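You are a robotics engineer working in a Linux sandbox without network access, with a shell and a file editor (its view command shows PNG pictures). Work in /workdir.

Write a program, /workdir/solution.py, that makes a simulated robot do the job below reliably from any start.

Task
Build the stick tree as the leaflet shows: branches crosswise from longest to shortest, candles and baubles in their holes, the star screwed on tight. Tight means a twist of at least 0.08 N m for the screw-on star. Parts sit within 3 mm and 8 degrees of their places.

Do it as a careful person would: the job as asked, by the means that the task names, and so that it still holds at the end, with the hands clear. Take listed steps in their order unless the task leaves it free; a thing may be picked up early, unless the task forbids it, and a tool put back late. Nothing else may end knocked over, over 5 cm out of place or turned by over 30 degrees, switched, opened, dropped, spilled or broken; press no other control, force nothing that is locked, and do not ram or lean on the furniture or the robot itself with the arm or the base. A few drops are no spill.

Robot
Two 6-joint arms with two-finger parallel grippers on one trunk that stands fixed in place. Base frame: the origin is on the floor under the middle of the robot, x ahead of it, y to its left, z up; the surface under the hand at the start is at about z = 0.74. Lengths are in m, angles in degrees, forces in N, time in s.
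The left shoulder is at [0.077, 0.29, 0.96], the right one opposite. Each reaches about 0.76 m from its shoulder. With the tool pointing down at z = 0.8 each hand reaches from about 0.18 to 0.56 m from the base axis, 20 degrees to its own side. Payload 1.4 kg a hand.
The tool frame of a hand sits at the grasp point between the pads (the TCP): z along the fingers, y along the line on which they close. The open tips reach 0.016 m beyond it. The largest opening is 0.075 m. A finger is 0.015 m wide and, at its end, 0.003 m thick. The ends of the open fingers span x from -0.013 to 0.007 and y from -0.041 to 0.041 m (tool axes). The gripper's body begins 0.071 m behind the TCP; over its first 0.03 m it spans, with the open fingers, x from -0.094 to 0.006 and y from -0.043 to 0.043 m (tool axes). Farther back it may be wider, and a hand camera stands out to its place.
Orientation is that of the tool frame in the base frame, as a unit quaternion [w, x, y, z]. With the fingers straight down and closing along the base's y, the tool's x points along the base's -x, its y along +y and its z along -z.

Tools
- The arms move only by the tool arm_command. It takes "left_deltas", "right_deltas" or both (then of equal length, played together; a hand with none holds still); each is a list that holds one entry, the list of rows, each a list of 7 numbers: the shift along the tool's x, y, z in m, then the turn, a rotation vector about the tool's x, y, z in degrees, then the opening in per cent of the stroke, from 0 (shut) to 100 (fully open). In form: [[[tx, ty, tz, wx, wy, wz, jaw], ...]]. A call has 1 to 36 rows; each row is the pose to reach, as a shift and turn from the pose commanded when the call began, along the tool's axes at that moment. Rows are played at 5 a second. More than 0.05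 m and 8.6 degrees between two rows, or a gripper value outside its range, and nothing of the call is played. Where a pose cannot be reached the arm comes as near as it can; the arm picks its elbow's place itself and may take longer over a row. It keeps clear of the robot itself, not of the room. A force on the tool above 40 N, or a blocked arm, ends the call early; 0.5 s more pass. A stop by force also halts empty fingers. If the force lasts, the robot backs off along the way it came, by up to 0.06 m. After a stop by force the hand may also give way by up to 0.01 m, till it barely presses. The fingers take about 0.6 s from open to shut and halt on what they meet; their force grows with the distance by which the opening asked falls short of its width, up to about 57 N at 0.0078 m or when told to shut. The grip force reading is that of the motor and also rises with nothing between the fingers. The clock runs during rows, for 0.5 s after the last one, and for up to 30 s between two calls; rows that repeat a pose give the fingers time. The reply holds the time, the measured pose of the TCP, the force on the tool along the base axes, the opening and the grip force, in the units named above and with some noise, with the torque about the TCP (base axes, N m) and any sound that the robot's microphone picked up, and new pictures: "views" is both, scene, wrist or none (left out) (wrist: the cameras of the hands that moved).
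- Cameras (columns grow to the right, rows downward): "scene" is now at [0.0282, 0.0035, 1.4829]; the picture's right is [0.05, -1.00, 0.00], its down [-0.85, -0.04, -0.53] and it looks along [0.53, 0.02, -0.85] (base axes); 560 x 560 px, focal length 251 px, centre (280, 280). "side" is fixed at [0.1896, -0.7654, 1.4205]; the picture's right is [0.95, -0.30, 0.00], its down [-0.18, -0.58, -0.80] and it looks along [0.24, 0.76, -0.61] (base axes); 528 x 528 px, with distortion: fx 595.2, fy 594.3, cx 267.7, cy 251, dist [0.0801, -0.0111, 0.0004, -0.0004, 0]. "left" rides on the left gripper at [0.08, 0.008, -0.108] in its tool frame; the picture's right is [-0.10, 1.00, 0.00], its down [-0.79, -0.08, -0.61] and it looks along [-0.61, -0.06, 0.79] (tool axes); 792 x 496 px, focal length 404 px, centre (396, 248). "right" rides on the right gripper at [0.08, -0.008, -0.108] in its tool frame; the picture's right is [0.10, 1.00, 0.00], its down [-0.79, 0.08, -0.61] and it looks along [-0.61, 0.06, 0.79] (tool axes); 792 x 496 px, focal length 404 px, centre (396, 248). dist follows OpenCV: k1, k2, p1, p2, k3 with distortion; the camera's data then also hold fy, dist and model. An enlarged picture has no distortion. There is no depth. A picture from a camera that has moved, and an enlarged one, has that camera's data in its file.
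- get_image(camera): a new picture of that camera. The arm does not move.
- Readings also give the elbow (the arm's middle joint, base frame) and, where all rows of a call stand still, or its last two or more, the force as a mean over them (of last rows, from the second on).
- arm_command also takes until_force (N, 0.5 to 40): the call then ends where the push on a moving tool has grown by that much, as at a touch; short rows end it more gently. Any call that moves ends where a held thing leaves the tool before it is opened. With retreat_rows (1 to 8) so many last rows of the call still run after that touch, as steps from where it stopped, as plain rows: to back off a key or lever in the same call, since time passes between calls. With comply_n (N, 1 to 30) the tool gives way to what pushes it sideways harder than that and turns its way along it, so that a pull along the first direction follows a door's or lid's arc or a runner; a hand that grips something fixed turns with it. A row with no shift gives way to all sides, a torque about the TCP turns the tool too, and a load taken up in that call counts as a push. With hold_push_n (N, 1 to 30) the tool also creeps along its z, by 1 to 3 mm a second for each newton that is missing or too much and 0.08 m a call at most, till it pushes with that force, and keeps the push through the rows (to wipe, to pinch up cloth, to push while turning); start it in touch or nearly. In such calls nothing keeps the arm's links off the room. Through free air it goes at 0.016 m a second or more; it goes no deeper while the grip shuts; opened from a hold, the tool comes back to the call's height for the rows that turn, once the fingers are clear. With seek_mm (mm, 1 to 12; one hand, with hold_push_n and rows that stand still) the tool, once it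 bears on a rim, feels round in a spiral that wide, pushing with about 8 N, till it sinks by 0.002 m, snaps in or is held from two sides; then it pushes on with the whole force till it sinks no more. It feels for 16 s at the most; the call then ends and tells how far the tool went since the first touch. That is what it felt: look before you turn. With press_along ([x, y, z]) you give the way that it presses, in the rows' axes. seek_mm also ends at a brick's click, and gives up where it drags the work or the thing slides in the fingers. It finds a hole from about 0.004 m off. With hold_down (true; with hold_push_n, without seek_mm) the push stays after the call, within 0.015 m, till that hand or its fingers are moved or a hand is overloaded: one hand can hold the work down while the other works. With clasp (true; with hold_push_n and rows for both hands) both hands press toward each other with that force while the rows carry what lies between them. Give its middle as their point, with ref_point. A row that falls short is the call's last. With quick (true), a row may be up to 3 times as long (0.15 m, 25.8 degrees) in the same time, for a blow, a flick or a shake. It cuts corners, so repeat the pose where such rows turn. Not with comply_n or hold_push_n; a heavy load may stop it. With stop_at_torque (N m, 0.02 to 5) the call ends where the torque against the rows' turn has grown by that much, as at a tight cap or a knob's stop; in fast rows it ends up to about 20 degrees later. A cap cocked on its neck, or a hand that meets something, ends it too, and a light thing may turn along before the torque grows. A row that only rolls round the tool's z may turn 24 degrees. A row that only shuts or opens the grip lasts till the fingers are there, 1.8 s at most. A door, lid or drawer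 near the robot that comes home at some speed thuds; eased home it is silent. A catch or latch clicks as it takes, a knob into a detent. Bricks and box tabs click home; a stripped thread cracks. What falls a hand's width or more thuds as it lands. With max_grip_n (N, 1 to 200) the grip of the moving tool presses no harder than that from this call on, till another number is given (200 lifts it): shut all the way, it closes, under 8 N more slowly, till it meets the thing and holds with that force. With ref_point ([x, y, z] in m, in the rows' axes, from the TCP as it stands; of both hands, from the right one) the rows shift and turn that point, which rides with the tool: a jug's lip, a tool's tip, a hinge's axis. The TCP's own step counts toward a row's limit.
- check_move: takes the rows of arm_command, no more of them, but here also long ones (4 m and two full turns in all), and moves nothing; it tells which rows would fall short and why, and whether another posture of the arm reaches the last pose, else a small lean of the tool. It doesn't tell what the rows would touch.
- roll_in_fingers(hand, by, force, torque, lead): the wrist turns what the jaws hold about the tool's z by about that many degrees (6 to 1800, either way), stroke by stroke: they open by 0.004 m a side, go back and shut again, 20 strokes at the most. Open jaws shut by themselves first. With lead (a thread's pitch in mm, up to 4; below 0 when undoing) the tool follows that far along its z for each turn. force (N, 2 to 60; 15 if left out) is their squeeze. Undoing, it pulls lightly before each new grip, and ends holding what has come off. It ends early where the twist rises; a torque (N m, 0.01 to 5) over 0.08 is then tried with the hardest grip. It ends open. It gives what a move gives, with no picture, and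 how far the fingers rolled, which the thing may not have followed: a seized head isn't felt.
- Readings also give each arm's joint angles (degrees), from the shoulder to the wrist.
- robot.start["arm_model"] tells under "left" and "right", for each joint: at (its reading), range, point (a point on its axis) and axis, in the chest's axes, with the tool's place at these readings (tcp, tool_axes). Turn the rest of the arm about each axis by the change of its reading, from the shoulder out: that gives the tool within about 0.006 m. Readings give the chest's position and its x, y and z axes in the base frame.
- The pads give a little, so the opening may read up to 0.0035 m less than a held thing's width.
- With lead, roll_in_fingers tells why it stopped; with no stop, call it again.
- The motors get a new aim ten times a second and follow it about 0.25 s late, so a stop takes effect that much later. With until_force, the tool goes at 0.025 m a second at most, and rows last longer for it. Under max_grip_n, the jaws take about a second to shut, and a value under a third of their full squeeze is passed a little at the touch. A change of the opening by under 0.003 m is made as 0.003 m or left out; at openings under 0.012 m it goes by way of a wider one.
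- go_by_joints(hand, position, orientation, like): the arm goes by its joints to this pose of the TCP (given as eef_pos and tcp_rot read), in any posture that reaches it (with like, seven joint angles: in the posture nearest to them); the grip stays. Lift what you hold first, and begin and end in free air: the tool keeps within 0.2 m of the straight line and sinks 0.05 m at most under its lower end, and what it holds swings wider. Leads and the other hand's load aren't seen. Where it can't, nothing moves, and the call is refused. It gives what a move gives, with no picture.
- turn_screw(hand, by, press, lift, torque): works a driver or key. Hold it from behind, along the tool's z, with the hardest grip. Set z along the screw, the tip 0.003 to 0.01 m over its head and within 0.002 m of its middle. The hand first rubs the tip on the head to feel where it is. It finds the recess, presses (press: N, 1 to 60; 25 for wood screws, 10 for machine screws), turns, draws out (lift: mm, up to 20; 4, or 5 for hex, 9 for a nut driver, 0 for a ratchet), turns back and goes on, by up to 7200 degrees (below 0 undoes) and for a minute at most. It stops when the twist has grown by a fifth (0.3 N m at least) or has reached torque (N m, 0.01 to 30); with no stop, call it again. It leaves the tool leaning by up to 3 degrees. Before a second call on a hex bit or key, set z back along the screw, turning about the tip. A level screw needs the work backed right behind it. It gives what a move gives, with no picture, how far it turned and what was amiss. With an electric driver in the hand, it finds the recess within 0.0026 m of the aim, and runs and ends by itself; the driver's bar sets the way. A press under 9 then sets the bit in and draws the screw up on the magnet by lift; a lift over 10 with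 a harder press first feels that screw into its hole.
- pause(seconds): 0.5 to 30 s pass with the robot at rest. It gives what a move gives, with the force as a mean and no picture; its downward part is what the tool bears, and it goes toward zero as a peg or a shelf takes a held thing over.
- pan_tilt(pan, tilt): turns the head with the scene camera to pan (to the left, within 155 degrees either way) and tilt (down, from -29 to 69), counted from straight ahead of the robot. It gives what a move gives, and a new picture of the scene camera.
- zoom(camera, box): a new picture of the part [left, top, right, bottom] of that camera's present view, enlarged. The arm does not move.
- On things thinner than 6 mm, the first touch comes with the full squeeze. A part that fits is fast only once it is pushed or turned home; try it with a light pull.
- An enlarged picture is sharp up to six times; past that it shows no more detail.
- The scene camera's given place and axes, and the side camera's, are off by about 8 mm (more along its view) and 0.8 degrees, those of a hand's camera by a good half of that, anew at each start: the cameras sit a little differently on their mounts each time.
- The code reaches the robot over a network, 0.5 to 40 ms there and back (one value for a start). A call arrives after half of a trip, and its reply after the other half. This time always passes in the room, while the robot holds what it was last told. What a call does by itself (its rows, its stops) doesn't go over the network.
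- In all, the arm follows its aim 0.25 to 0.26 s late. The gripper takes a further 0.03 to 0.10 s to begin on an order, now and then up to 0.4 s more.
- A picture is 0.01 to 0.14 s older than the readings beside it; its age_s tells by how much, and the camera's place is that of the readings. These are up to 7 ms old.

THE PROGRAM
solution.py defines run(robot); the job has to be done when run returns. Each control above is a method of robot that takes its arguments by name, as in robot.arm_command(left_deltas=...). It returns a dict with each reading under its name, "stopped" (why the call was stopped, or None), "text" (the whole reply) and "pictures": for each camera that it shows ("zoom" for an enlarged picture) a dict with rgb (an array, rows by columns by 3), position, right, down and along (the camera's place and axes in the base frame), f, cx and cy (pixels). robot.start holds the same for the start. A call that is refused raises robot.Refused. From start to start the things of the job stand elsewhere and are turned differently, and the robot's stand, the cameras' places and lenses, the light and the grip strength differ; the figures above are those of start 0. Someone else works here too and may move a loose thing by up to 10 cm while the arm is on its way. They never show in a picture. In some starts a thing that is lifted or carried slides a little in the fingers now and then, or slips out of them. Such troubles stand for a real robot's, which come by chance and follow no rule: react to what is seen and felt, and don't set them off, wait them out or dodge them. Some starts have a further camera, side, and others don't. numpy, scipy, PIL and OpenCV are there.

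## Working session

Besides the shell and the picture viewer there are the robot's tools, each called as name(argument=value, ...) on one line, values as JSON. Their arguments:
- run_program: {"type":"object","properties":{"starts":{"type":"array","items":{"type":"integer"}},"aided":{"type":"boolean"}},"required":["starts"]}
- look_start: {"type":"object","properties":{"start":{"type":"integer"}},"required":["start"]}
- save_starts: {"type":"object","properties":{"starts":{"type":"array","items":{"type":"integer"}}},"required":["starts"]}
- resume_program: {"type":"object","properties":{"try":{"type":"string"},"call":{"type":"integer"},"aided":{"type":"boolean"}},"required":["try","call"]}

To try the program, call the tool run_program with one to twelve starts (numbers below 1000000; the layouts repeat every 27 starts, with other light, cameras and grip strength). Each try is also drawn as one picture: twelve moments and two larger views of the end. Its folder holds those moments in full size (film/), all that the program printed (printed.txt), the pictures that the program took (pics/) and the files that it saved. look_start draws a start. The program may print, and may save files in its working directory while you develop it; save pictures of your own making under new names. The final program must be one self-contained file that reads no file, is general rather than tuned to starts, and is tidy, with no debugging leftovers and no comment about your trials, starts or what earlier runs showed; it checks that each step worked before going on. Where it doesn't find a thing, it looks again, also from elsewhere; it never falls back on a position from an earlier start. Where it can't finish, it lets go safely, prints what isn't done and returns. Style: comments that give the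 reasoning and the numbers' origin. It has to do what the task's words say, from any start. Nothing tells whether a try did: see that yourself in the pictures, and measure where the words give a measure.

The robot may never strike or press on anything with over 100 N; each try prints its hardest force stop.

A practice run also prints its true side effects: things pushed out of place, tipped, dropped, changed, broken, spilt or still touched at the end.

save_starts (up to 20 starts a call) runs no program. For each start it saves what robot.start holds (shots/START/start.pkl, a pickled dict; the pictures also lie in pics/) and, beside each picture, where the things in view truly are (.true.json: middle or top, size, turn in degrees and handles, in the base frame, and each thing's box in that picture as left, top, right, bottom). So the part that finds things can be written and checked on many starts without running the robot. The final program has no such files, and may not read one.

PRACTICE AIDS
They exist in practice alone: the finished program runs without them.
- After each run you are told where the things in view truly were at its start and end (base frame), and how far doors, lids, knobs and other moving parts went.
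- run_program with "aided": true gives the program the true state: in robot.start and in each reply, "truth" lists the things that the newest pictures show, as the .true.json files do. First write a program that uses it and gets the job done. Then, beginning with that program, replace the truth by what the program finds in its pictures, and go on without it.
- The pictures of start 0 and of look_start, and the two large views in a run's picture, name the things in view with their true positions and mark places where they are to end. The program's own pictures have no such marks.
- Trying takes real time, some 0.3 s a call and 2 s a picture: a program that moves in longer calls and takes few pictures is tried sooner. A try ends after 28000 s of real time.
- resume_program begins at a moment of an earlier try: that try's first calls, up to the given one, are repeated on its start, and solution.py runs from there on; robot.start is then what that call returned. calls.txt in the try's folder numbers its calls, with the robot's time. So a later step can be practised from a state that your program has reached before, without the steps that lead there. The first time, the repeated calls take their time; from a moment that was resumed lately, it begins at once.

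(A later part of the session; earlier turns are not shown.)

```bash
cd /workdir && cat src/rig.py; cat src/plan.py
```

```text
# ---------------------------------------------------------------- moving and looking


# How far a held part may lie from where it was last seen, in the tool's axes: the pads keep it centred and aligned.
GRIPPED = ((0.0015, 0.0005, 0.0015), (1, 2, 1))
SLIDING = ((0.005, 0.0005, 0.005), (1.5, 5, 1.5))


class Trouble(Exception):
    """A step did not go as it was planned."""


def in_axes(R, covariance):
    """A covariance of shift and turn, turned by R."""
    M = np.kron(np.eye(2), R)
    return M @ doubt_matrix(covariance) @ M.T


class Rig:
    """The robot, with what is known of its arms and of the table."""

    def __init__(self, robot):
        self.robot = robot
        self.arms = {hand: Arm(hand, robot.start) for hand in HANDS}
        self.rng = np.random.default_rng(1)
        self.bench = self.head = self.head_lens = self.views = None

    def other(self, arm):
        return self.arms[OTHER[arm.hand]]

    def note(self, reply, moved=None, path=()):
        for arm in self.arms.values():
            if arm.hand + "_eef_pos" in reply:
                arm.moved(list(path) if arm is moved else [], read_angles(reply, arm.hand))
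                arm.opening = max(0.0, reply[arm.hand + "_gripper_width"])
        return reply

    def anchor(self, arm, aim):
        """Rows count from the commanded pose, which only this call sets outright."""
        T = forward(arm.hand, np.clip(aim, JOINT_LOW + 0.01, JOINT_HIGH - 0.01))
        x, y, z, w = Rotation.from_matrix(T[:3, :3]).as_quat().tolist()
        self.note(self.robot.go_by_joints(hand=arm.hand, position=T[:3, 3].tolist(), orientation=[w, x, y, z]))
        arm.aim, arm.adrift = inverse(arm.hand, T), False

    def play(self, arm, aims, jaw=None, **options):
        """Command these motor angles, a row each."""
        arm.jaw = arm.jaw if jaw is None else min(jaw, FULL_OPENING)
        rows, last = [], arm.aim
        for aim in aims:
            aim = np.clip(aim, JOINT_LOW + 0.003, JOINT_HIGH - 0.003)
            far, turn = gap(forward(arm.hand, last), forward(arm.hand, aim))
            n = 1 + int(max(far / 0.047, turn / 8.0))  # under the limits for a row
            rows += [last + (aim - last) * (i + 1) / n for i in range(n)]
            last = aim
        for chunk in (rows[i:i + 36] for i in range(0, len(rows), 36)):
            back, deltas, path = inv(forward(arm.hand, arm.aim)), [], [arm.read]
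            down, up = (arm.lead(going, chunk[-1]) for going in (-1, 1))
            for aim in chunk:
                D = back @ forward(arm.hand, aim)
                deltas.append([*D[:3, 3].tolist(), *np.degrees(rotvec(D[:3, :3])).tolist(), 100 * arm.jaw / FULL_OPENING])
                path.append(np.clip(path[-1], aim - up, aim - down))
            reply = self.robot.arm_command(**{arm.hand + "_deltas": [deltas]}, **options)
            # Over a long way the rows tell best how a joint came to rest; over a short one the readings do.
            path = np.where(np.ptp(path, axis=0) > 0.02, np.array(path) - path[-1] + read_angles(reply, arm.hand), arm.read)
            self.note(reply, arm, path)
            arm.body_margin += 0.003 * ("robot's body" in reply["text"])
            arm.aim = chunk[-1]
            self.check(reply)
        return reply

    def check(self, reply):
        """A call that ends early leaves both arms commanded to about where they are."""
        cut_short = reply["stopped"] or "out of reach" in reply["text"]
        for arm in self.arms.values() if cut_short else ():
            arm.aim, arm.adrift = arm.read.copy(), True
        for arm in self.arms.values():
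            if arm.held and arm.opening < 0.003:  # no part is thinner than its stem, 6 mm
                name, arm.held = arm.held.name, None
                raise Trouble(f"the {name} slipped out of the fingers")
        if cut_short:
            raise Trouble(reply["stopped"] or "an arm fell short")

    def glide(self, arm, path, free=True, **options):
        """Follow true joint angles, a row each, with the command leading each joint by its lag. The wrist is slow
        and needs two more rows at the end. A move that is `free` of all touch shows how large the lags are."""
        start = turning = arm.q
        going, aims, steps = np.zeros(6), [], np.diff([start] + path, axis=0)
        for q, step in zip(path, steps):
            way = np.sign(q - turning) * (abs(q - turning) > 0.002)
            going = np.where(way != 0, way, going)
            turning = np.where((q - turning) * going > 0, q, turning)
            aims.append(arm.motors(q) - arm.model[LASH] * np.where(going != 0, going, arm.lash) + arm.lead(going, q, step))
        reply = self.play(arm, aims + 2 * aims[-1:], **options)
        if free:
            # A joint that had hardly any way to go at the end may not have moved at all.
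            run_up = ((path[-1] - np.array([start] + path)[-5:]) * going).max(0)
            going = going * (run_up > 1.5 * np.sqrt(np.diag(arm.scatter(arm.q))))
            arm.lash = np.where(going != 0, going, arm.lash)
            DEV.log.note('lag', hand=arm.hand, going=going, q=arm.q, lag=arm.aim - arm.read, told=arm.lead(going, arm.q, steps[-1]), way=abs(arm.q - start).max(), last=steps[-1], held=arm.held and arm.held.name, load=arm.lead(going, arm.q) - arm.lag_terms(going, arm.q, 0.0) @ arm.lag)
            arm.learn_lag(going, abs(arm.q - start).max(), steps[-1])
        return reply

    def obstacles(self, arm, but=()):
        return Solids(self.bench.things(but) + self.bench.room, self.other(arm).beads())

    def travel(self, arm, goal, jaw=None):
        """Go through free air to true joint angles, the slower the closer things are."""
        solids = Solids(self.bench.things() + self.bench.room + [self.bench.carpet], self.other(arm).beads())
        carried = arm.carried(None if jaw is None else max(jaw, arm.opening))
        way = None
        unsure = math.sqrt(np.trace(arm.camera().doubt[:3, :3]))
        for margin, tries in ((0.022, 120), (0.01, 300), (0.004, 600)):
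            way = way or find_way(arm, carried, goal, solids, margin + unsure, tries, self.rng)
        if way is None:
            raise Trouble(f"no free way for the {arm.hand} arm")
        path, step = [], 0.008
        for a, b in zip(way, way[1:]):
            s = 0.0
            while s < 1:
                beads = arm.beads(a + s * (b - a), carried)
                rate = max(100 * np.linalg.norm(arm.beads(a + (s + 0.01) * (b - a), carried) - beads, axis=1).max(), 1e-6)
                step = min(0.045, step + 0.015, 0.006 + 0.6 * max(solids.gap(beads), 0), 0.01 + 0.5 * (1 - s) * rate)
                s = min(1.0, s + step / rate)
                path.append(a + s * (b - a))
        self.glide(arm, path, jaw=jaw)
        DEV.say('travel', arm.hand, len(path), 'rows, miss', (difference(arm.tool(), arm.tool(goal))[:3] * 1000).round(1), np.degrees(arm.q - goal).round(2), arm.held and arm.held.name)

    def line(self, arm, T, step=0.01, **options):
        """Take the tool straight to a pose."""
        start = arm.tool()
        far, turn = gap(start, T)
        n = 1 + int(max(far, turn / 400) / step)
        path = [arm.solve_near(blend(start, T, (i + 1) / n)) for i in range(n)]
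        if min(arm.room(q) for q in path) < -5:
            raise Trouble(f"a straight way is out of the {arm.hand} arm's reach")
        return self.glide(arm, path, **options)

    def run_up(self, arm, q, away=UP):
        """A small step back from joint angles q, toward `away`, from which every joint has a way to go.

        Each command lands with a scatter that the joints share. It cancels at the tool only if all of them
        move; with one of them stuck, the others put the tool some millimetres off."""
        J = jacobian(arm.hand, q)
        steps = np.random.default_rng(0).normal(size=(3000, 6)) * (1, 1, 1, 2, 2, 2) + (*away, 0, 0, 0)
        backs = steps @ np.linalg.pinv(J, 0.01).T
        backs *= (2.2 * np.sqrt(np.diag(arm.scatter(q))) / abs(backs)).max(1, keepdims=True)
        steps = backs @ J.T
        along = np.maximum(steps[:, :3] @ away, 0.001)
        aside = np.linalg.norm(steps[:, :3] - along[:, None] * away, axis=1)
        return backs[np.argmin(aside + 0.25 * along + 0.05 * np.linalg.norm(steps[:, 3:], axis=1))]

    def settle(self, arm, T, point=(0, 0, 0), within=(0.001, 0.001, 0.001), tries=6, away=UP):
        """Bring a point of the tool to where it is at pose T, by the readings, in as many short run-ups as
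        it takes. Returns what is still missing."""
        q = arm.solve_near(T, point)
        if arm.room(q) < -5:
            raise Trouble(f"a pose is out of the {arm.hand} arm's reach")
        back = q + self.run_up(arm, q, away)
        for attempt in range(tries + 1):
            miss = apply(T, point) - apply(arm.tool(), point)
            DEV.say('   settle', (miss * 1000).round(1), 'back', (difference(arm.tool(back), T)[:3] * 1000).round(1) if not attempt else '')
            blocked = attempt > 0 and miss @ away < -0.008
            if attempt == tries or blocked or (abs(miss) < within).all() and gap(arm.tool(q), arm.tool())[1] < 1.2:
                return miss
            self.glide(arm, [back, back, q])

    def set_jaw(self, arm, *openings, **options):
        """Take the jaws through these openings, a row each."""
        rows = [[0, 0, 0, 0, 0, 0, 100 * min(1.0, max(0.0, opening / FULL_OPENING))] for opening in openings]
        arm.jaw = rows[-1][6] / 100 * FULL_OPENING
        self.check(self.note(self.robot.arm_command(**{arm.hand + "_deltas": [rows]}, **options)))

    def covers(self, cameras=None):
        return [Cover(arm.beads(carried=arm.carried(held=False)), 0.002, (cameras or {}).get(arm.hand))
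                for arm in self.arms.values()]

    def hand_picture(self, arm):
        picture = self.robot.get_image(camera=arm.hand)["pictures"][arm.hand]
        arm.moved([], nearest_angles(arm.hand, told_pose(picture) @ inv(arm.told_mount), arm.read))
        return picture

    def head_view(self, points, size=None):
        """An enlarged picture from the head that holds the points, stitched from several if need be."""
        f, centre, width = self.head_lens
        local = apply(inv(self.head.T), points)
        uv = centre + f * local[:, :2] / local[:, 2:]
        size = size or int(np.clip(np.ptp(uv, axis=0).max(), width / 6 + 1, width))
        edges = []
        for low, high in zip(np.clip(uv.min(0), 0, width), np.clip(uv.max(0), 0, width)):
            n = max(1, int(np.ceil((high - low - 12) / (size - 10))))
            starts = np.linspace(low, high - size, n) if n > 1 else np.array([(low + high - size) / 2])
            edges.append(np.clip(starts, 0, width - size).astype(int).tolist())
        pictures = [self.robot.zoom(camera="scene", box=[x, y, x + size, y + size])["pictures"]["zoom"]
                    for x, y in itertools.product(*edges)]
        return View(stitched(pictures), self.head)

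    def find_held(self, arm, views, others):
        """A part may have slid between the pads, and pivoted about the line on which they close."""
        tool, best = arm.tool(), None
        views = [view.fixed() for view in views]
        for pivot in (None, 0, 7, -7, 15, -15, 25, -25, 40, -40):
            T = tool @ turned(arm.grip, (0, np.radians(pivot or 0), 0), np.array([0, 0, 0.008]))
            guess = Thing(arm.held.shape, T, in_axes(tool[:3, :3], GRIPPED if pivot is None else SLIDING))
            traces = fit([(view, guess) for view in views], others, 0 if pivot is None else 0.008, (3, 2, 1.2), 5)
            score = agreement(traces) * min(1, sum(t.n for t in traces) / 30)
            if best is None or score > best[0] + 0.04:
                best = score, guess.T
            if best[0] > 0.82:
                break
        DEV.say('   held', arm.held.name, '%.2f' % best[0], pivot, (difference(inv(tool) @ best[1], arm.grip) * 1000).round(1))
        return best[1]

    def look(self, arms, head_at=None):
        """Fit all that the hands' cameras show, and the head's around `head_at`: the arms' models, the parts and
        what is held are brought up to date."""
        pictures = [self.hand_picture(arm) for arm in arms]
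        cameras = {hand: arm.camera() for hand, arm in self.arms.items()}
        views = [View(picture, cameras[arm.hand]) for arm, picture in zip(arms, pictures)]
        if head_at is not None:
            views.append(self.head_view(head_at + 0.1 * np.array([(0, -1, 0.3), (0, 1, -1)])))
        self.views, holders = views, [arm for arm in self.arms.values() if arm.held]
        covers = self.covers(cameras) + self.bench.room[1:]
        for arm in holders:
            arm.held.T = self.find_held(arm, views, self.bench.things() + covers)
            arm.held.carrier, arm.held.doubt = cameras[arm.hand], in_axes(arm.tool()[:3, :3], GRIPPED)
        things = self.bench.things() + [arm.held for arm in holders]
        before = [t.T for t in things]
        pairs = [(view, t) for view in views for t in things if view.shows(t)]
        unsure = max(leeway(view, self.bench.fixed[0]) for view in views) > 0.008
        traces = fit(pairs, things + covers, None, (5, 4, 2, 1.2) if unsure else (3, 1.8, 1.2))
        trusted = all(agreement([t for t in traces if t.view is view]) > 0.45 for view in views[:len(arms)])
        for thing, T in zip(things, before):
            own = [t for t in traces if t.thing is thing]
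            thing.seen, thing.score = sum(t.n for t in own), agreement(own)
            if thing.carrier is None and thing.doubt is not None:
                if surprise(thing, T) > 25:
                    thing.score = 0.0
                if trusted and thing.score > 0.65:
                    thing.doubt = thing.covariance + doubt_matrix(FLAT_DRIFT if thing is self.bench.foot else DRIFT)
                else:
                    thing.T = T
        for arm in holders:
            if arm.held.score > 0.4:
                arm.grip = arm.mount @ inv(cameras[arm.hand].T) @ arm.held.T
            arm.held.carrier = None
        for arm in arms if trusted else ():
            if hasattr(cameras[arm.hand], "covariance"):
                arm.learn(cameras[arm.hand])
        for view, thing in pairs if trusted else ():
            if thing.found_from is not None:
                self.bench.weigh_postures(view.fixed(), thing, covers + [arm.held for arm in holders])
        DEV.look(self, views, traces)
        return trusted
# ---------------------------------------------------------------- choosing how to hold a part

STAND_OFF = 0.045  # a hand comes in and leaves over this length
MEASURED = 2.0  # a hold that has been measured may be this much tighter than one that is only planned


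class Hold:
    """The tool's pose T in a part's frame: turned by R, with the part's point `at` at `contact` between the pads."""

    def __init__(self, R, at, contact, width, cost):
        self.T, self.width, self.cost = pose(R, np.subtract(at, R @ contact)), width, cost


def down_to(R, at, floor, up):
    """Where `at` lies between the pads when the fingertips are 3 mm above `floor`, measured along `up`."""
    lowest = (FINGER[:, :3] * (1, 0, 1) @ (R.T @ up) - FINGER[:, 3]).min()
    return R.T @ up * (np.dot(at, up) - floor - 0.003 + lowest)


def all_holds(name):
    """The holds for a part. Fingers that lean by some 40 degrees reach both the table and the tree, and their
    camera sees the hole, so other leans cost more; those near 90 are for setting up a part that lies."""
    if name == "rod":
        for pitch, height in itertools.product((55, 65, 75, 85, 95, 110), (0.075, 0.1, 0.125)):
            for flip in (0, 180) if pitch > 80 else (0,):
                yield Hold(tool_axes(0, pitch) @ rot_z(flip), height * UP, (-0.002, 0, 0.004 if pitch < 70 else 0.011),
                           ROD_WIDTH, abs(pitch - 55) / 30 + 10 * height)
    elif name == "candle":
        for pitch, height in itertools.product((0, 15, 30, 40, 50, 56, 62, 70, 80, 90, 110), (0.036, 0.045)):
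            for flip in (0, 180) if pitch > 80 else (0,):
                deep = 0.007 if pitch < 60 and height < 0.04 else 0.012
                yield Hold(tool_axes(0, pitch) @ rot_z(flip), height * UP, (-0.002, 0, deep),
                           CANDLE_WIDTH, (abs(pitch - 40) / 25) ** 1.5 + 100 * (height - 0.036))
    elif name == "bauble":
        middle, width, corner = BALL_CENTRE * UP, 2 * BALL_RADIUS, (0.0005, 0, 0.012)
        for pitch, roll in itertools.product((-30, -15, 0, 15, 30, 40, 50, 60, 70, 85, 100), (0, 20, -20, 40, -40)):
            cost = (abs(pitch - 40) / 35) ** 1.5 + abs(roll) / 15
            for flip in (0, 180) if pitch > 65 and not roll else (0,):
                yield Hold(tool_axes(0, pitch) @ rot_z(roll + flip), middle, (-0.0015, 0, 0.0105 if pitch < 55 else 0.0115), width, cost)
            if 15 < pitch < 70 and not roll:  # a ball that sits on a rack leaves room only for the fingertips' corners
                yield Hold(tool_axes(0, pitch), middle, corner, width, cost + 1)
        # Behind the tree the hand has to lean out sideways. Up to 42 degrees the stem passes the lower fingertip.
        for pitch, roll in itertools.product((25, 33, 40), (60, -60, 75, -75, 90, -90)):
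            yield Hold(tool_axes(0, pitch) @ rot_z(roll), middle, corner, width, 2.5)
    elif name == "star":
        # It is taken across two tips. Only the level pair serves on the tree; the others are for moving it.
        for pitch, turn, flip in itertools.product((40, 50, 60, 70, 80, 90, 105, 120, 135), (0, 72, -72, 144, -144), (0, 180)):
            about = rot([0, np.radians(turn), 0])
            R = about @ tool_axes(90, pitch) @ rot_z(flip)
            at = STAR_CENTRE * UP + about[:, 2] * STAR_OUTER * math.sin(math.pi / 10)
            contact = down_to(R, at, -STAR_THICKNESS / 2, np.array([0, -1.0, 0])) * (0, 0, 1) + (-0.002, 0, 0)
            yield Hold(R, at, contact, STAR_SPAN, abs(pitch - 70) / 30 + 2 * (turn != 0))
    else:
        # It is held off its middle, as the gripper's body has to pass the rod. It may lie on its side, or so
        # close to the board's edge that only its upper half can be taken.
        ways = ((0, BRANCH_WIDTH, BRANCH_HEIGHT / 2, 0), (0, BRANCH_WIDTH, BRANCH_HEIGHT / 2 - BOARD_HEIGHT + 0.001, 1.5),
                (90, BRANCH_HEIGHT, BRANCH_WIDTH / 2, 3), (-90, BRANCH_HEIGHT, BRANCH_WIDTH / 2, 3))
        offs = [off for off in (-0.06, -0.025, 0, 0.012, 0.022, 0.035, 0.05, 0.062, 0.075, 0.088) if abs(off) < SHAPES[name].length / 2 - 0.012]
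        for pitch, off, (roll, width, down, cost) in itertools.product((-30, -15, 0, 15, 22, 28, 35, 42, 50), offs, ways):
            turn = rot([np.radians(roll), 0, 0])
            R, at = turn @ tool_axes(0, pitch), np.array([-off, 0, 0])
            contact = down_to(R, at, -down, turn[:, 2]) + R.T @ (0.006 * math.sin(np.radians(pitch)), 0, 0)
            yield Hold(R, at, contact, width, cost + abs(pitch - 38) / 30 + 15 * abs(off - 0.03))


@lru_cache(maxsize=None)
def holds(name):
    """The holds in which the part stays clear of the gripper's body, cheapest first."""
    body = PALM["left"], FINGER[FINGER[:, 2] < -0.04] * (1, 0, 1, 1)
    solids = Solids([part(name, np.eye(4))])
    return sorted((h for h in all_holds(name) if solids.gap(moved_beads(h.T, np.vstack(body))) > 0.008),
                  key=lambda h: h.cost)


@lru_cache(maxsize=None)
def twins(name, seated=False):
    """The turns that leave a part as it is. A star that is being seated may face any way."""
    step = 90 if name == "rod" else 5 if name == "candle" and seated else 15 if name in ("candle", "bauble") or seated and name == "star" else 180
    return [pose(rot_z(a)) for a in range(0, 360, step)]


def way_out(tool):
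    """Halfway between up and back along the fingers, and parallel to the pads."""
    way = UP - tool[:3, 2]
    return unit(way - tool[:3, 1] * (way @ tool[:3, 1]))


def stand_off(tool, length=STAND_OFF):
    return shifted(tool, length * way_out(tool))


class Reach:
    """An arm at a spot: the part's pose T, how far each finger stands off it when open, and what that costs."""

    def __init__(self, arm, hold, spot, T, play, cost):
        self.arm, self.hold, self.T, self.play, self.cost = arm, hold, T, play, cost
        self.lift, self.swing = spot.lift, spot.swing
        self.opening = min(FULL_OPENING, hold.width + 2 * max(play, 0.0018))  # the least step of the jaws is 3 mm

    def tools(self):
        """Poses that the tool passes through there."""
        tool = self.T @ self.hold.T
        return ([stand_off(tool)] + [shifted(tool, h * UP) for h in np.arange(0, self.lift + 0.03, 0.02)] +
                [self.T @ pose(rot_z(-a)) @ self.hold.T for a in range(15, self.swing + 1, 15)])


def tightness(solids, beads, tool):
    """Below 1 where there is room: the fingertips need 1.3 mm, and what is farther from them more, up to 10 mm."""
    need = np.minimum(0.0008 + 0.035 * np.linalg.norm(beads[:, :3] - tool[:3, 3], axis=1), 0.01)
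    return float((need / np.maximum(solids.gaps(beads), 1e-6)).max())


class Spot:
    """Where a hand is to take or leave a part: at one of `poses`, held `lift` higher on the way, and turned
    there clockwise by `swing` degrees."""

    def __init__(self, name, poses, lift, solids, seated=False, swing=0):
        self.name, self.lift, self.solids, self.swing, self.known = name, lift, solids, swing, {}
        self.poses = [(T @ turn, i) for i, T in enumerate(poses) for turn in twins(name, seated)
                      if solids["left"].gap(moved_beads(shifted(T @ turn, lift * UP), SHAPES[name].beads)) > 0.001]

    def reach(self, arm, hold):
        if (arm, hold) not in self.known:
            self.known[arm, hold] = self.cheapest(arm, hold)
        return self.known[arm, hold]

    def cheapest(self, arm, hold, tightest=1.0):
        """The best way for an arm to come here with a hold and to leave again, or None. Later poses cost more."""
        options, solids, best = [], self.solids[arm.hand], None
        for T, rank in self.poses:
            tool = T @ hold.T
            qs = [arm.solve(tool) if tool[2, 2] < 0.2 else None]
            if arm.room(qs[0]) > 3:
                qs += [arm.solve(stand_off(tool)), arm.solve(shifted(tool, self.lift * UP))]
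                qs += [arm.solve(T @ pose(rot_z(-a)) @ hold.T) for a in range(30, self.swing + 1, 30)]
                room = min(map(arm.room, qs))
                # With the elbow nearly straight or the wrist bent far to a side, small moves need large turns.
                if room > 3:
                    clumsy = (28 / elbow_bend(qs[0])) ** 2 + 0.3 / math.cos(max(abs(qs[0][4]), abs(qs[-1][4]))) ** 2
                    options.append((6 / room + clumsy + 0.5 * rank, T, tool, qs))
        for cost, T, tool, qs in sorted(options, key=lambda o: o[0]):
            whole = None
            for play in (0.0006, 0.002, 0.004, 0.008):
                carried = hand_beads(arm.hand, min(FULL_OPENING, hold.width + 2 * play))
                tight = tightness(solids, moved_beads(tool, carried), tool)
                if tight > tightest or best and cost + 0.25 + 3 * max(tight, whole or 0) ** 2 > best.cost - 0.1:
                    break
                whole = whole or max(tightness(solids, arm.beads(q, carried), arm.tool(q))
                                     for q in qs + [(qs[0] + qs[1]) / 2, (qs[0] + qs[2]) / 2])
                total = cost + 0.002 / max(play, 0.001) + 3 * max(tight, whole) ** 2
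                if whole < tightest and (best is None or total < best.cost):
                    best = Reach(arm, hold, self, T, play, total)
        return best


def best_move(arms, *spots, limit=16.0):
    """The cheapest arm and hold that serve at all the spots: its cost and a Reach for each spot, or None."""
    best = None
    for hold, arm in itertools.product(holds(spots[0].name), arms):
        cost, found = hold.cost, []
        for spot in spots:
            # No spot costs less than 0.7, which saves trying most holds.
            reach = spot.reach(arm, hold) if cost + 0.7 * (len(spots) - len(found)) < limit else None
            if reach is None:
                break
            found.append(reach)
            cost += reach.cost
        if len(found) == len(spots) and cost < limit:
            best, limit = (cost, *found), cost
    return best
```

```bash
cd /workdir && cat src/scout.py; cat src/head.py; cat ed.py; cat sim2.py
```

```text
# ---------------------------------------------------------------- getting to know the table

KIT = ["rod", "star"] + [f"branch {i + 1}" for i in range(len(BRANCH_LENGTHS))] + 4 * ["candle", "bauble"]
PARKED = {hand: pose(tool_axes(0, 0), (0.26, 0.42 * SIDE[hand], 1.0)) for hand in HANDS}  # out of the head's view


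class Scout(Rig):
    """Finds the parts, and places to look at them from."""

    def wake(self):
        """Take the arms out of the way, find the foot, and fit the head's and the hands' cameras."""
        for arm in self.arms.values():
            self.anchor(arm, inverse(arm.hand, shifted(forward(arm.hand, arm.read), (-0.01, 0, 0.01))))
            self.line(arm, PARKED[arm.hand], 0.04, jaw=FULL_OPENING)
            camera = Thing(None, arm.told_mount.copy(), (0.004, 0.3))
            fingers = Thing(finger_outline(FULL_OPENING), np.eye(4))
            views = [View(picture, camera) for picture in (self.robot.start["pictures"][arm.hand], self.hand_picture(arm))]
            traces = fit([(view, fingers) for view in views], search=0.008, rounds=(4, 3, 2, 1.2), spacing=4)
            DEV.say('fingers', arm.hand, [round(t.agreement(), 2) for t in traces], difference(camera.T, arm.told_mount) * 1000)
            arm.camera_mount = camera.T
            arm.adopt()
        for pan, tilt in ((0, 58), (0, 48), (20, 58), (-20, 58)):
            picture = self.robot.pan_tilt(pan=pan, tilt=tilt)["pictures"]["scene"]
            self.head = Thing(None, told_pose(picture), (0.02, 2), "head")
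            self.head_lens = picture["f"], np.array([picture["cx"], picture["cy"]]), picture["rgb"].shape[1]
            foot = find_foot(View(picture, self.head))
            if foot is not None:
                break
        else:
            raise Trouble("the tree's foot is not to be seen")
        view = self.table_view(foot)
        closer = find_foot(view)
        self.bench = Bench(foot if closer is None else closer)
        fit([(view, thing) for thing in self.bench.things() if thing.name != "board"], search=0.012, rounds=(4, 3))
        traces = fit([(view, thing) for thing in self.bench.things()], rounds=(3, 2, 1.2))
        DEV.say('head', [round(t.agreement(), 2) for t in traces], self.bench.frame[:3, 3], heading(self.bench.frame[:, 0]))
        self.head.doubt = 4 * self.head.covariance  # it was fitted to things that are only a few pixels high
        self.bench.room.append(find_leaflet(View(picture, self.head), self.bench.frame))
        self.survey(view)
        for arm in self.arms.values():
            self.calibrate(arm)
        self.bench.room[1].T = pose(None, np.mean([arm.model[BASE][:3] for arm in self.arms.values()], axis=0))

    def table_view(self, foot):
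        corners = list(itertools.product((-0.24, 0.3), (-0.56, 0.56), (0,)))
        return self.head_view(apply(foot, corners), 160)

    def wanted(self):
        """The names of the parts that should lie about."""
        placed = self.bench.built + [arm.held for arm in self.arms.values() if arm.held]
        return list((Counter(KIT) - Counter(t.name for t in placed)).elements())

    def park(self, arm):
        if gap(arm.tool(), PARKED[arm.hand])[0] > 0.04:
            self.travel(arm, arm.solve(PARKED[arm.hand]))
        if arm.adrift:
            self.anchor(arm, arm.aim)

    def survey(self, view=None):
        """Bring the loose parts up to date with the head's camera."""
        if view is None:
            for arm in self.arms.values():
                self.park(arm)
            view = self.table_view(self.bench.frame)
        view.camera = self.head.copy()
        self.bench.look_over(view, self.wanted(), self.covers())
        self.overview = view
        DEV.say('survey', [(t.name, t.p.round(3).tolist()) for t in self.bench.loose], 'missing', self.bench.missing(self.wanted()))

    def viewpoint(self, arm, points, merit=None, avoid=None, margin=0.02, distances=(0.18, 0.22, 0.28), but=()):
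        """Joint angles from which a hand's camera sees the points past its own fingers, or None. `merit` rates
        a line of sight (camera to points); the arm keeps `margin` from all things and from the beads `avoid`."""
        points = np.atleast_2d(points)
        other = self.other(arm)
        things = self.bench.things() + self.bench.room
        solids = Solids(things, other.beads() if avoid is None else np.vstack([avoid, other.beads()]))
        screens = self.bench.things(but) + self.bench.room + [Cover(other.beads(carried=other.carried(held=False)))]
        options = []
        for azimuth, pitch in itertools.product(range(-180, 180, 15), range(0, 110, 15)):
            R = tool_axes(azimuth, pitch)
            for far, aside in itertools.product(distances, (0, -0.4, 0.4)):
                sight = far * R @ unit((-0.32, aside, 0.95))  # 20 degrees over the picture's middle, clear of the fingertips
                q = arm.solve(pose(R, points.mean(0) - sight - R @ arm.mount[:3, 3]))
                if arm.room(q) > 5:
                    worth = (merit(sight) if merit else 0.2 / far) - 0.1 * abs(aside) - 0.02 * abs(q - arm.q).sum()
                    options.append((worth, points.mean(0) - sight, q))
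        best = None, None
        for worth, eye, q in sorted(options, key=lambda o: -o[0]):
            if best[0] is not None and worth <= best[0]:
                break
            worth -= hidden(eye, points, screens, 0.001).mean()
            if (best[0] is None or worth > best[0]) and solids.gap(arm.beads(q)) > margin:
                best = worth, q
        return best[1]

    def search(self, name):
        """Look for a part with the hands' cameras, first where the head does not see: under and behind the tree."""
        grid = [(x, y, BOARD_TOP + 0.01) for x in np.arange(0.12, 0.7, 0.04) for y in np.arange(-0.52, 0.53, 0.04)]
        bench = self.bench
        left = np.array([p for p in grid if bench.on_table(p)])
        left = left[Solids(bench.fixed[:3] + [bench.foot] + bench.room).gaps(np.pad(left, ((0, 0), (0, 1)))) > 0.005]
        in_sight = ~hidden(self.head.p, left, bench.things() + bench.room[1:] + self.covers(), 0.015)
        left = left[np.argsort(np.linalg.norm(left - bench.foot.p, axis=1) + in_sight)]
        for _ in range(16):
            if not len(left) or name not in bench.missing(self.wanted()):
                break
            apart = np.linalg.norm(left - left[0], axis=1)
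            done = apart < 0.03
            for arm in sorted(self.arms.values(), key=lambda arm: np.linalg.norm(arm.shoulder - left[0])):
                self.park(self.other(arm))
                q = self.viewpoint(arm, left[apart < 0.1], lambda sight: -0.3 * unit(sight)[2], None, 0.03, (0.25, 0.32))
                if q is not None:
                    self.travel(arm, q, FULL_OPENING)
                    self.look([arm])
                    view = self.views[0].fixed()
                    bench.look_over(view, self.wanted(), self.covers())
                    near = view.inside(view.project(left)[0], 50) & (np.linalg.norm(left - view.camera.p, axis=1) < 0.45)
                    done |= near & ~hidden(view.camera.p, left, bench.things() + self.covers(), 0.005)
                    DEV.say('search', arm.hand, left[0], done.sum(), 'of', len(left), bench.missing(self.wanted()))
                    break
            left = left[~done]

    def calibrate(self, arm):
        """Look at the table from a few very different postures, which settles the arm's model."""
        for turn in range(8):
            spot = apply(self.bench.frame, (0.04, SIDE[arm.hand] * (0.0, 0.16, -0.04, 0.1)[turn % 4], 0.03))
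            toward = tool_axes(SIDE[arm.hand] * (-35, -85, -10, 40, -70, 0, 70, -40)[turn], (40, 60, 75, 45, 40, 30, 50, 70)[turn])[:, 2]
            unsure = math.sqrt(np.trace(arm.camera().doubt[:3, :3]))
            q = self.viewpoint(arm, spot, lambda sight: unit(sight) @ toward, None, 0.035 + 1.5 * unsure, (0.24, 0.3, 0.38))
            if q is not None:
                self.travel(arm, q)
                before = arm.tool()
                ok = self.look([arm])
                DEV.say('calib', arm.hand, ok, 'unsure %.1f' % (unsure * 1000), 'moved', gap(before, arm.tool()))
        self.park(arm)
import copy
import itertools
import math
from collections import Counter
from functools import cached_property, lru_cache, partial

import cv2
import numpy as np
from scipy import ndimage, optimize
from scipy.spatial import ConvexHull
from scipy.spatial.distance import cdist
from scipy.spatial.transform import Rotation

def sub(name,*pairs,many=False):
    path='/workdir/src/%s.py'%name; s=open(path).read()
    for a,b in zip(pairs[::2],pairs[1::2]):
        assert s.count(a)==1 or (s.count(a) and many),(path,a,s.count(a))
        s=s.replace(a,b)
    open(path,'w').write(s)
def cut(name,start,end,new):
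    path='/workdir/src/%s.py'%name; s=open(path).read(); a=s.index(start); b=s.index(end,a+1) if end else len(s)
    open(path,'w').write(s[:a]+new+s[b:])
"""offline: the planning logic alone, on the saved layouts"""
from rp import *
import time, io
def layout(s,rng):
    T={}
    for c in ('scene','left','right','side'):
        try: d=json.load(open(f'shots/{s}/pics/000_{c}.true.json'))
        except: continue
        for t in d['things']: T[(t['name'],tuple(t['centre']))]=t
    T=list(T.values()); rod=[t for t in T if 'rod' in t['name']][0]
    F=pose(None,np.array([*rod['centre'][:2],0.749])-[0.125,0.075,0]); b=Bench(F); b.room.append(leaflet_card(F@{**pickle.load(open('tmp/cards.pkl','rb')),23:pose(None,(.25,.2,-.009)),25:pose(None,(.24,.2,-.009))}[s%27]))
    b.loose.append(part('rod',b.fixed[0].T.copy()))
    for i in (0,1,6,7): b.loose.append(part('candle',b.rack_holes()[i][1]))
    for t in T:
        c=np.array(t['centre'])
        if 'branch' in t['name']:
            k=int(np.argmin(abs(np.array(BRANCH_LENGTHS)-t['size'][0]))); R=rot_z(t['yaw'])
            if t['tilt']>1: R=max((R@rot(np.radians(t['tilt'])*np.array([np.cos(a),np.sin(a),0])) for a in np.radians(np.arange(0,360,3))),key=lambda R:Solids([b.fixed[3],b.room[0]]).gap(moved_beads(pose(R,c),SHAPES['branch %d'%(k+1)].beads)))
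            b.loose.append(part('branch %d'%(k+1),pose(R,c)))
        if 'bauble' in t['name']:
            R,h=resting('bauble') if t['tilt']>30 else (np.eye(3),0)
            R=rot_z(rng.uniform(0,360))@R; p=c-R[:,2]*0.0155; p[2]=b.floor(c)+h
            b.loose.append(part('bauble',pose(R,p)))
    for name in b.missing(KIT): b.loose.append(scatter(b,name,rng,name=='bauble'))
    return b
def scatter(b,name,rng,stand=False,near=None):
    while True:
        R,h=(np.eye(3),0) if stand else resting(name)
        R=rot_z(rng.uniform(0,360))@R
        p=b.frame[:3,3]+(rng.uniform(-.17,.18),rng.uniform(-.4,.4),0) if near is None else near+(*rng.uniform(-.07,.07,2),0)
        p[2]=b.floor(p)+h
        t=part(name,pose(R,p-R@SHAPES[name].bounds[0]*(1,1,0))); B=moved_beads(t.T,t.shape.beads)
        if len({b.floor(x) for x in B[:,:3]})==1 and 0.23<p[0]<0.58 and Solids([x for x in b.things() if x.name!='board']).gap(B)>0.01: return t
class Dry(Job):
    def __init__(s,start,bench):
        s.robot=types.SimpleNamespace(start=start,Refused=KeyError); Job.__init__(s,s.robot); s.bench=bench; s.notes=[]
    def pick(s,thing,reach):
        s.bench.loose.remove(thing); reach.arm.held=thing; reach.arm.grip=inv(reach.hold.T); reach.arm.opening=reach.hold.width-0.001
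    def put_down(s,arm,T,rack):
        t=arm.held; r=s.resting_spot(t,T,rack).cheapest(arm,s.present_hold(arm),MEASURED); assert r
        arm.held=None; t.T=r.T if not rack else pose(r.T[:3,:3],T[:3,3]); t.T=pose(t.T[:3,:3],T[:3,3]); s.bench.loose.append(t); s.notes.append('mv:'+t.name.replace('branch ','b')+('R' if rack else ''))
    def fill(s,seats):
        arm,seat=s.fetch(seats); r=s.spot_of(seat,s.solids()).cheapest(arm,s.present_hold(arm),MEASURED); assert r
        if r.cost>4: s.notes.append('%d:%.0f'%(s.seats.index(seat),r.cost))
        t,arm.held=arm.held,None; s.take_in(seat,t,seat.pose(s.bench.foot))
def dry(s,seed,mess=0):
    rng=np.random.default_rng(seed); job=Dry(pickle.load(open(f'shots/{s}/start.pkl','rb')),layout(s,rng)); t0=time.time(); worst=0
    try:
        while job.empty_seats():
            t1=time.time(); name=job.empty_seats()[0].name
            if rng.random()<mess and name!='rod':
                t=[t for t in job.bench.loose if t.name==name][0]; job.bench.loose.remove(t)
                job.bench.loose.append(scatter(job.bench,name,rng,near=t.p.copy())); job.notes.append('!'+name.replace('branch ','b'))
            job.make_room(); job.fill(job.empty_seats(name)); worst=max(worst,time.time()-t1)
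        res='ok'
    except Trouble as t:
        res='FAIL %s %s'%(t,[(x.p-job.bench.foot.p).round(3).tolist()+[round(heading(x.T[:,2] if x.T[2,2]<.8 else x.T[:,0]))] for x in job.bench.loose if x.name==name]); pickle.dump((s,job.bench.frame,[(x.name,x.T) for x in job.bench.loose],[x.thing is not None for x in job.seats]),open('tmp/fail_%d_%d.pkl'%(s,seed),'wb'))
    print(s,job.bench.foot.p[:2].round(2),res,' '.join(job.notes),'%.0f s (%.0f)'%(time.time()-t0,worst),flush=True)
if __name__=='__main__':
    DEV.out=io.StringIO()
    for s in eval(sys.argv[1]): dry(s,s+int(sys.argv[2]),float(sys.argv[3]))
def failed(s,seed):
    s,frame,loose,filled=pickle.load(open('tmp/fail_%d_%d.pkl'%(s,seed),'rb'))
    job=Dry(pickle.load(open(f'shots/{s}/start.pkl','rb')),Bench(frame)); job.bench.loose=[part(n,T) for n,T in loose]
    for seat,f in zip(job.seats,filled):
        if f: job.take_in(seat,part(seat.name,seat.pose(job.bench.foot)),seat.pose(job.bench.foot))
    return job
def desc(tool):
    z=tool[:3,2]; return 'az%4.0f p%3.0f ytilt%3.0f'%(wrap(heading(tool[:3,1])-90),np.degrees(np.arccos(-z[2]))*(-1 if tool[2,0]>0.01 else 1),np.degrees(np.arcsin(tool[2,1])))
def why(job,spot,n=6):
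    """least tight options, with the bead that is tightest"""
    R=[]
    for hold in holds(spot.name):
        for arm in job.arms.values():
            for T,rank in spot.poses:
                tool=T@hold.T
                if tool[2,2]>0.2: continue
                qs=[arm.solve(x) for x in (tool,stand_off(tool),shifted(tool,spot.lift*UP))]; room=min(map(arm.room,qs))
                if room<-2: continue
                carried=hand_beads(arm.hand,hold.width+0.0012); worst=None
                    B=arm.beads(q,carried); t=arm.tool(q); need=np.minimum(0.0008+0.035*np.linalg.norm(B[:,:3]-t[:3,3],axis=1),0.01); g=spot.solids[arm.hand].gaps(B); i=np.argmin(g/need)
                    if worst is None or g[i]/need[i]<worst[0]: worst=(g[i]/need[i],k,g[i],(apply(inv(t),B[i,:3])*1000).round(),B[i,:3].round(3))
                R.append((min(worst[0],room/6),arm.hand,desc(tool),'room %.0f'%room,'hc %.1f rank %d'%(hold.cost,rank),(hold.T[:3,3]*1000).round(),'g/need %.2f at%d gap %.4f'%worst[:3],worst[3],worst[4],np.degrees(qs[int(np.argmin([arm.room(q) for q in qs]))]).round()))
    for r in sorted(R,key=lambda r:-r[0])[:n]: print('  ',*r[1:])
```

```bash
cd /workdir && cat src/arm.py
```

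```text
# ---------------------------------------------------------------- where an arm truly is

# The readings miss the true hand by degrees. Pictures of known things show that this model leaves about
# 0.4 mm: its terms, with the mean and spread that they have before the first picture.
OFFSET, SAG, LASH, BASE, MOUNT = (slice(6 * i, 6 * i + 6) for i in range(5))
MODEL_MEAN = np.concatenate([
    np.radians([0, 0.25, -0.1, 0, 0, 0]),                      # zero of each joint
    np.radians([0, 0.04, 0.02, 0.62, 1.0, 0.3]),               # its give for each N m of weight
    np.radians([-0.17, -0.06, -0.02, -0.04, -0.07, -0.06]),    # half its backlash
    np.zeros(3), np.radians([0, -0.9, 0]),                     # the shoulder's place and tilt
    [0.0001, -0.0005, -0.0003], np.zeros(3)])                  # the camera on the hand, beyond its fit to the fingers
MODEL_SPREAD = np.concatenate([
    np.radians([1.0, 0.6, 0.7, 2.2, 2.0, 2.5]), np.radians([0.001, 0.03, 0.06, 0.2, 0.5, 0.3]),
    np.radians([0.02, 0.02, 0.02, 0.02, 0.03, 0.02]), [0.011, 0.008, 0.003], np.radians([0.2, 0.4, 0.01]),
    [0.0003] * 3, np.radians([0.1] * 3)])
UNMODELLED = np.radians([0.035, 0.02, 0.02, 0.04, 0.05, 0.05])
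# A joint comes to rest behind its command. The terms of that lag in degrees, as fitted to some hundred moves,
# and their spread from one robot to the next.
LAG_MEAN, LAG_SPREAD = np.radians([
    ([0.34, 0.26, 0.84, 0.49, 0.49, 0.54], [0.08, 0.15, 0.15, 0.1, 0.1, 0.1]),      # friction
    ([0, 0.096, 0, 0.45, 1.3, 0], [0.001, 0.015, 0.02, 0.1, 0.3, 0.001]),           # more of it for each N m of weight
    ([0, 0.03, 0.08, 0.055, 0.1, 0.06], [0.01, 0.02, 0.03, 0.03, 0.03, 0.03]),      # and for each degree of the last row
    ([0, -0.1, 0.49, 0, 0, 0], [0.03, 0.1, 0.15, 0.08, 0.05, 0.05]),                # a bias
    ([0, 0, 0.057, 0, -0.2, 0], [0.001, 0.015, 0.03, 0.1, 0.2, 0.001]),             # more of it for each N m
    ([0] * 6, [0.08, 0.12, 0.15, 0.12, 0.1, 0.1]),                                  # what holds only here, going up
    ([0] * 6, [0.08, 0.12, 0.15, 0.12, 0.1, 0.1]),                                  # and going down
]).transpose(1, 0, 2).reshape(2, -1)
NEARBY = slice(30, 42)
SCATTER = np.array([0.0007] * 3 + [0.0014] * 3)  # m and radians by which the same command lands differently each time
STIFFNESS = np.array([80, 80, 80, 10, 10, 10])  # N m for each radian that a joint lies behind its command
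DENSITY = 550  # of wood, for the weight of what is held


def read_pose(reply, hand):
    w, x, y, z = reply[hand + "_tcp_rot"]
    return pose(Rotation.from_quat([x, y, z, w]).as_matrix(), reply[hand + "_eef_pos"])


def nearest_angles(hand, T, q):
    """Joint angles that suit both a pose, read to 0.05 mm and 0.04 degrees, and angles read to 0.03 degrees."""
    weight = np.array([10, 10, 10, 0.7, 0.7, 0.7])
    A = jacobian(hand, q) * weight[:, None]
    return q + np.linalg.solve(A.T @ A + np.eye(6), A.T @ (weight * difference(T, forward(hand, q))))


def read_angles(reply, hand):
    a = reply[hand + "_joint angles"]  # of seven joints; the third is not there
    q = (-SIDE[hand] * a[0], a[1], 90 - a[3], a[4] - 90, SIDE[hand] * (a[5] - 90), SIDE[hand] * a[6])
    return nearest_angles(hand, read_pose(reply, hand), np.radians(q))


def weight_on_joints(hand, q):
    """The torque (N m) of the links' rough weights about each joint."""
    T, points, axes = chain(hand, q)
    torque = np.zeros(6)
    for mass, centre, joints in ((1.0, (points[1] + points[2]) / 2, 2), (1.6, 0.45 * points[2] + 0.55 * points[3], 3),
                                 (0.5, points[4], 4), (0.8, apply(T, (-0.04, 0, -0.11)), 6)):
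        lever = centre - points[:joints]
        torque[:joints] += 9.81 * mass * (lever[:, 0] * axes[:joints, 1] - lever[:, 1] * axes[:joints, 0])
    return torque


def spread_at(point):
    """Turns a shift and a turn about the origin into the shift at `point` and that turn."""
    M = np.eye(6)
    M[:3, 3:] = cross(np.eye(3), point).T
    return M


class Arm:
    """One arm: its motors' angles, and the model that tells from them where the hand truly is."""

    def __init__(self, hand, start):
        self.hand = hand
        self.read = read_angles(start, hand)
        self.aim, self.adrift = self.read.copy(), True  # the commanded angles, and whether they are only roughly known
        self.lash = np.zeros(6)  # -1 to 1: the side of its backlash at which each joint lies
        self.lag, self.lag_doubt = LAG_MEAN.copy(), np.diag(LAG_SPREAD ** 2)
        self.opening = self.jaw = FULL_OPENING  # as measured and as commanded
        self.camera_mount = self.told_mount = inv(read_pose(start, hand)) @ told_pose(start["pictures"][hand])
        self.model, self.doubt = MODEL_MEAN.copy(), np.diag(MODEL_SPREAD ** 2)
        self.shoulder = np.array([SHOULDER_X, SIDE[hand] * SHOULDER_Y, SHOULDER_Z])
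        self.body_margin = 0.010  # the robot asks for 5 mm, and the commands lead the arm
        self.held = self.grip = None  # a part in the fingers, and its pose in the tool's frame
        self.adopt()

    def adopt(self):
        base, mount = self.model[BASE], self.model[MOUNT]
        self.base = shifted(turned(np.eye(4), base[3:], self.shoulder), base[:3])
        self.from_base = inv(self.base)
        self.mount = self.camera_mount @ pose(rot(mount[3:]), mount[:3])

    def error(self, q, lash=0.0):
        return self.model[OFFSET] + self.model[SAG] * weight_on_joints(self.hand, q) + self.model[LASH] * lash

    @property
    def q(self):
        """The true joint angles; all plans are made in these."""
        return self.read + self.error(self.read, self.lash)

    def motors(self, q):
        return q - self.error(q - self.model[OFFSET])

    def lag_terms(self, going, q, step):
        weight, speed = weight_on_joints(self.hand, q), np.minimum(np.degrees(abs(step)), 3)
        terms = going, going * abs(weight), going * speed, 1, weight, going > 0, going < 0
        return np.hstack([np.diag(term * np.ones(6)) for term in terms])

    def lead(self, going, q, step=0.0):
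        """How far the command has to lead each joint to move it down (-1) or up (1), or to let it rest (0)."""
        lead = self.lag_terms(going, q, step) @ self.lag
        if self.held:
            T, points, axes = chain(self.hand, q)
            centre = apply(T @ self.grip, self.held.shape.bounds[0])
            lead += 9.81 * DENSITY * self.held.shape.volume * cross(axes, centre - points)[:, 2] / STIFFNESS
        return lead

    def scatter(self, q):
        """The covariance with which the joints' commands land."""
        spread = np.linalg.pinv(jacobian(self.hand, q), 0.01) * SCATTER
        return spread @ spread.T + np.radians(0.05) ** 2 * np.eye(6)

    def learn_lag(self, going, way, step):
        """A Kalman step from where the joints came to rest after a way through free air, `way` radians long."""
        keep = np.ones(len(self.lag))
        keep[NEARBY] = math.exp(-0.03 - way)
        self.lag *= keep
        self.lag_doubt = np.outer(keep, keep) * self.lag_doubt + np.diag((1 - keep ** 2) * LAG_SPREAD ** 2)
        q, moving = self.q, going != 0
        H = self.lag_terms(going, q, step)[moving]
        news = (self.aim - self.read - self.lead(going, q, step))[moving]
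        spread = H @ self.lag_doubt @ H.T + self.scatter(q)[np.ix_(moving, moving)]
        if news @ np.linalg.solve(spread, news) < 40:  # else the hand has met something
            gain = self.lag_doubt @ H.T @ np.linalg.inv(spread)
            self.lag, self.lag_doubt = self.lag + gain @ news, self.lag_doubt - gain @ H @ self.lag_doubt

    def tool(self, q=None):
        return self.base @ forward(self.hand, self.q if q is None else q)

    def solve(self, T):
        return inverse(self.hand, self.from_base @ T)

    def solve_near(self, T, point=(0, 0, 0)):
        """At the end of the arm's reach the tool leans about one of its points; each degree gains up to 3 mm."""
        axis = unit(cross(T[:3, 2], T[:3, 3] - self.shoulder))
        for lean in np.radians(np.arange(0, 4.1, 0.5)):
            q = self.solve(turned(T, lean * axis, apply(T, point)))
            if q is not None and elbow_bend(q) > 15:
                break
        return q

    def room(self, q):
        """Degrees left to the nearest joint limit, or millimetres to where the robot would stop for its own body."""
        if q is None:
            return -90.0
        room = room_in_joints(q - self.model[OFFSET])
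        if room > -5 and forward(self.hand, q)[0, 3] < BODY_CORNER[0] + 0.22:
            beads = moved_beads(forward(self.hand, self.motors(q)), hand_beads(self.hand, 0.045))
            room = min(room, 1000 * (gap_to_body(beads) - self.body_margin))
        return room

    def carried(self, opening=None, held=True):
        """The beads of the hand, and of what it holds, in the tool's frame."""
        beads = hand_beads(self.hand, self.opening if opening is None else opening)
        return np.vstack([beads, moved_beads(self.grip, self.held.shape.beads)]) if held and self.held else beads

    def beads(self, q=None, carried=None):
        return moved_beads(self.base, arm_beads(self.hand, self.q if q is None else q,
                                                self.carried() if carried is None else carried))

    def moved(self, path, read):
        """Follow the backlash along the way that the motors went."""
        for a, b in zip([self.read] + path, path + [read]):
            self.lash = np.clip(self.lash - (b - a) / np.minimum(self.model[LASH], -2e-4), -1, 1)
        self.read = read

    def camera_terms(self):
        """The camera's pose, its change with the model's terms, and the spread that the model leaves."""
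        q = self.q
        tool = self.tool(q)
        T = tool @ self.mount
        joints = spread_at(T[:3, 3] - tool[:3, 3]) @ jacobian(self.hand, q)
        H = np.hstack([joints, joints * weight_on_joints(self.hand, self.read), joints * self.lash,
                       spread_at(T[:3, 3] - self.shoulder), np.kron(np.eye(2), T[:3, :3])])
        return T, H, joints * UNMODELLED ** 2 @ joints.T + np.diag([1e-4 ** 2] * 3 + [2e-4 ** 2] * 3)

    def camera(self):
        T, H, rest = self.camera_terms()
        return Thing(None, T, H @ self.doubt @ H.T + rest, self.hand)

    def learn(self, camera):
        """A Kalman step from a fitted camera. The fit began with this model's doubt, which is taken out again."""
        T, H, rest = self.camera_terms()
        before = H @ self.doubt @ H.T + rest
        gain = self.doubt @ H.T @ np.linalg.inv(before)
        self.model = self.model + gain @ difference(camera.T, T)
        self.doubt = self.doubt - gain @ (before - camera.covariance) @ gain.T
        self.adopt()
```

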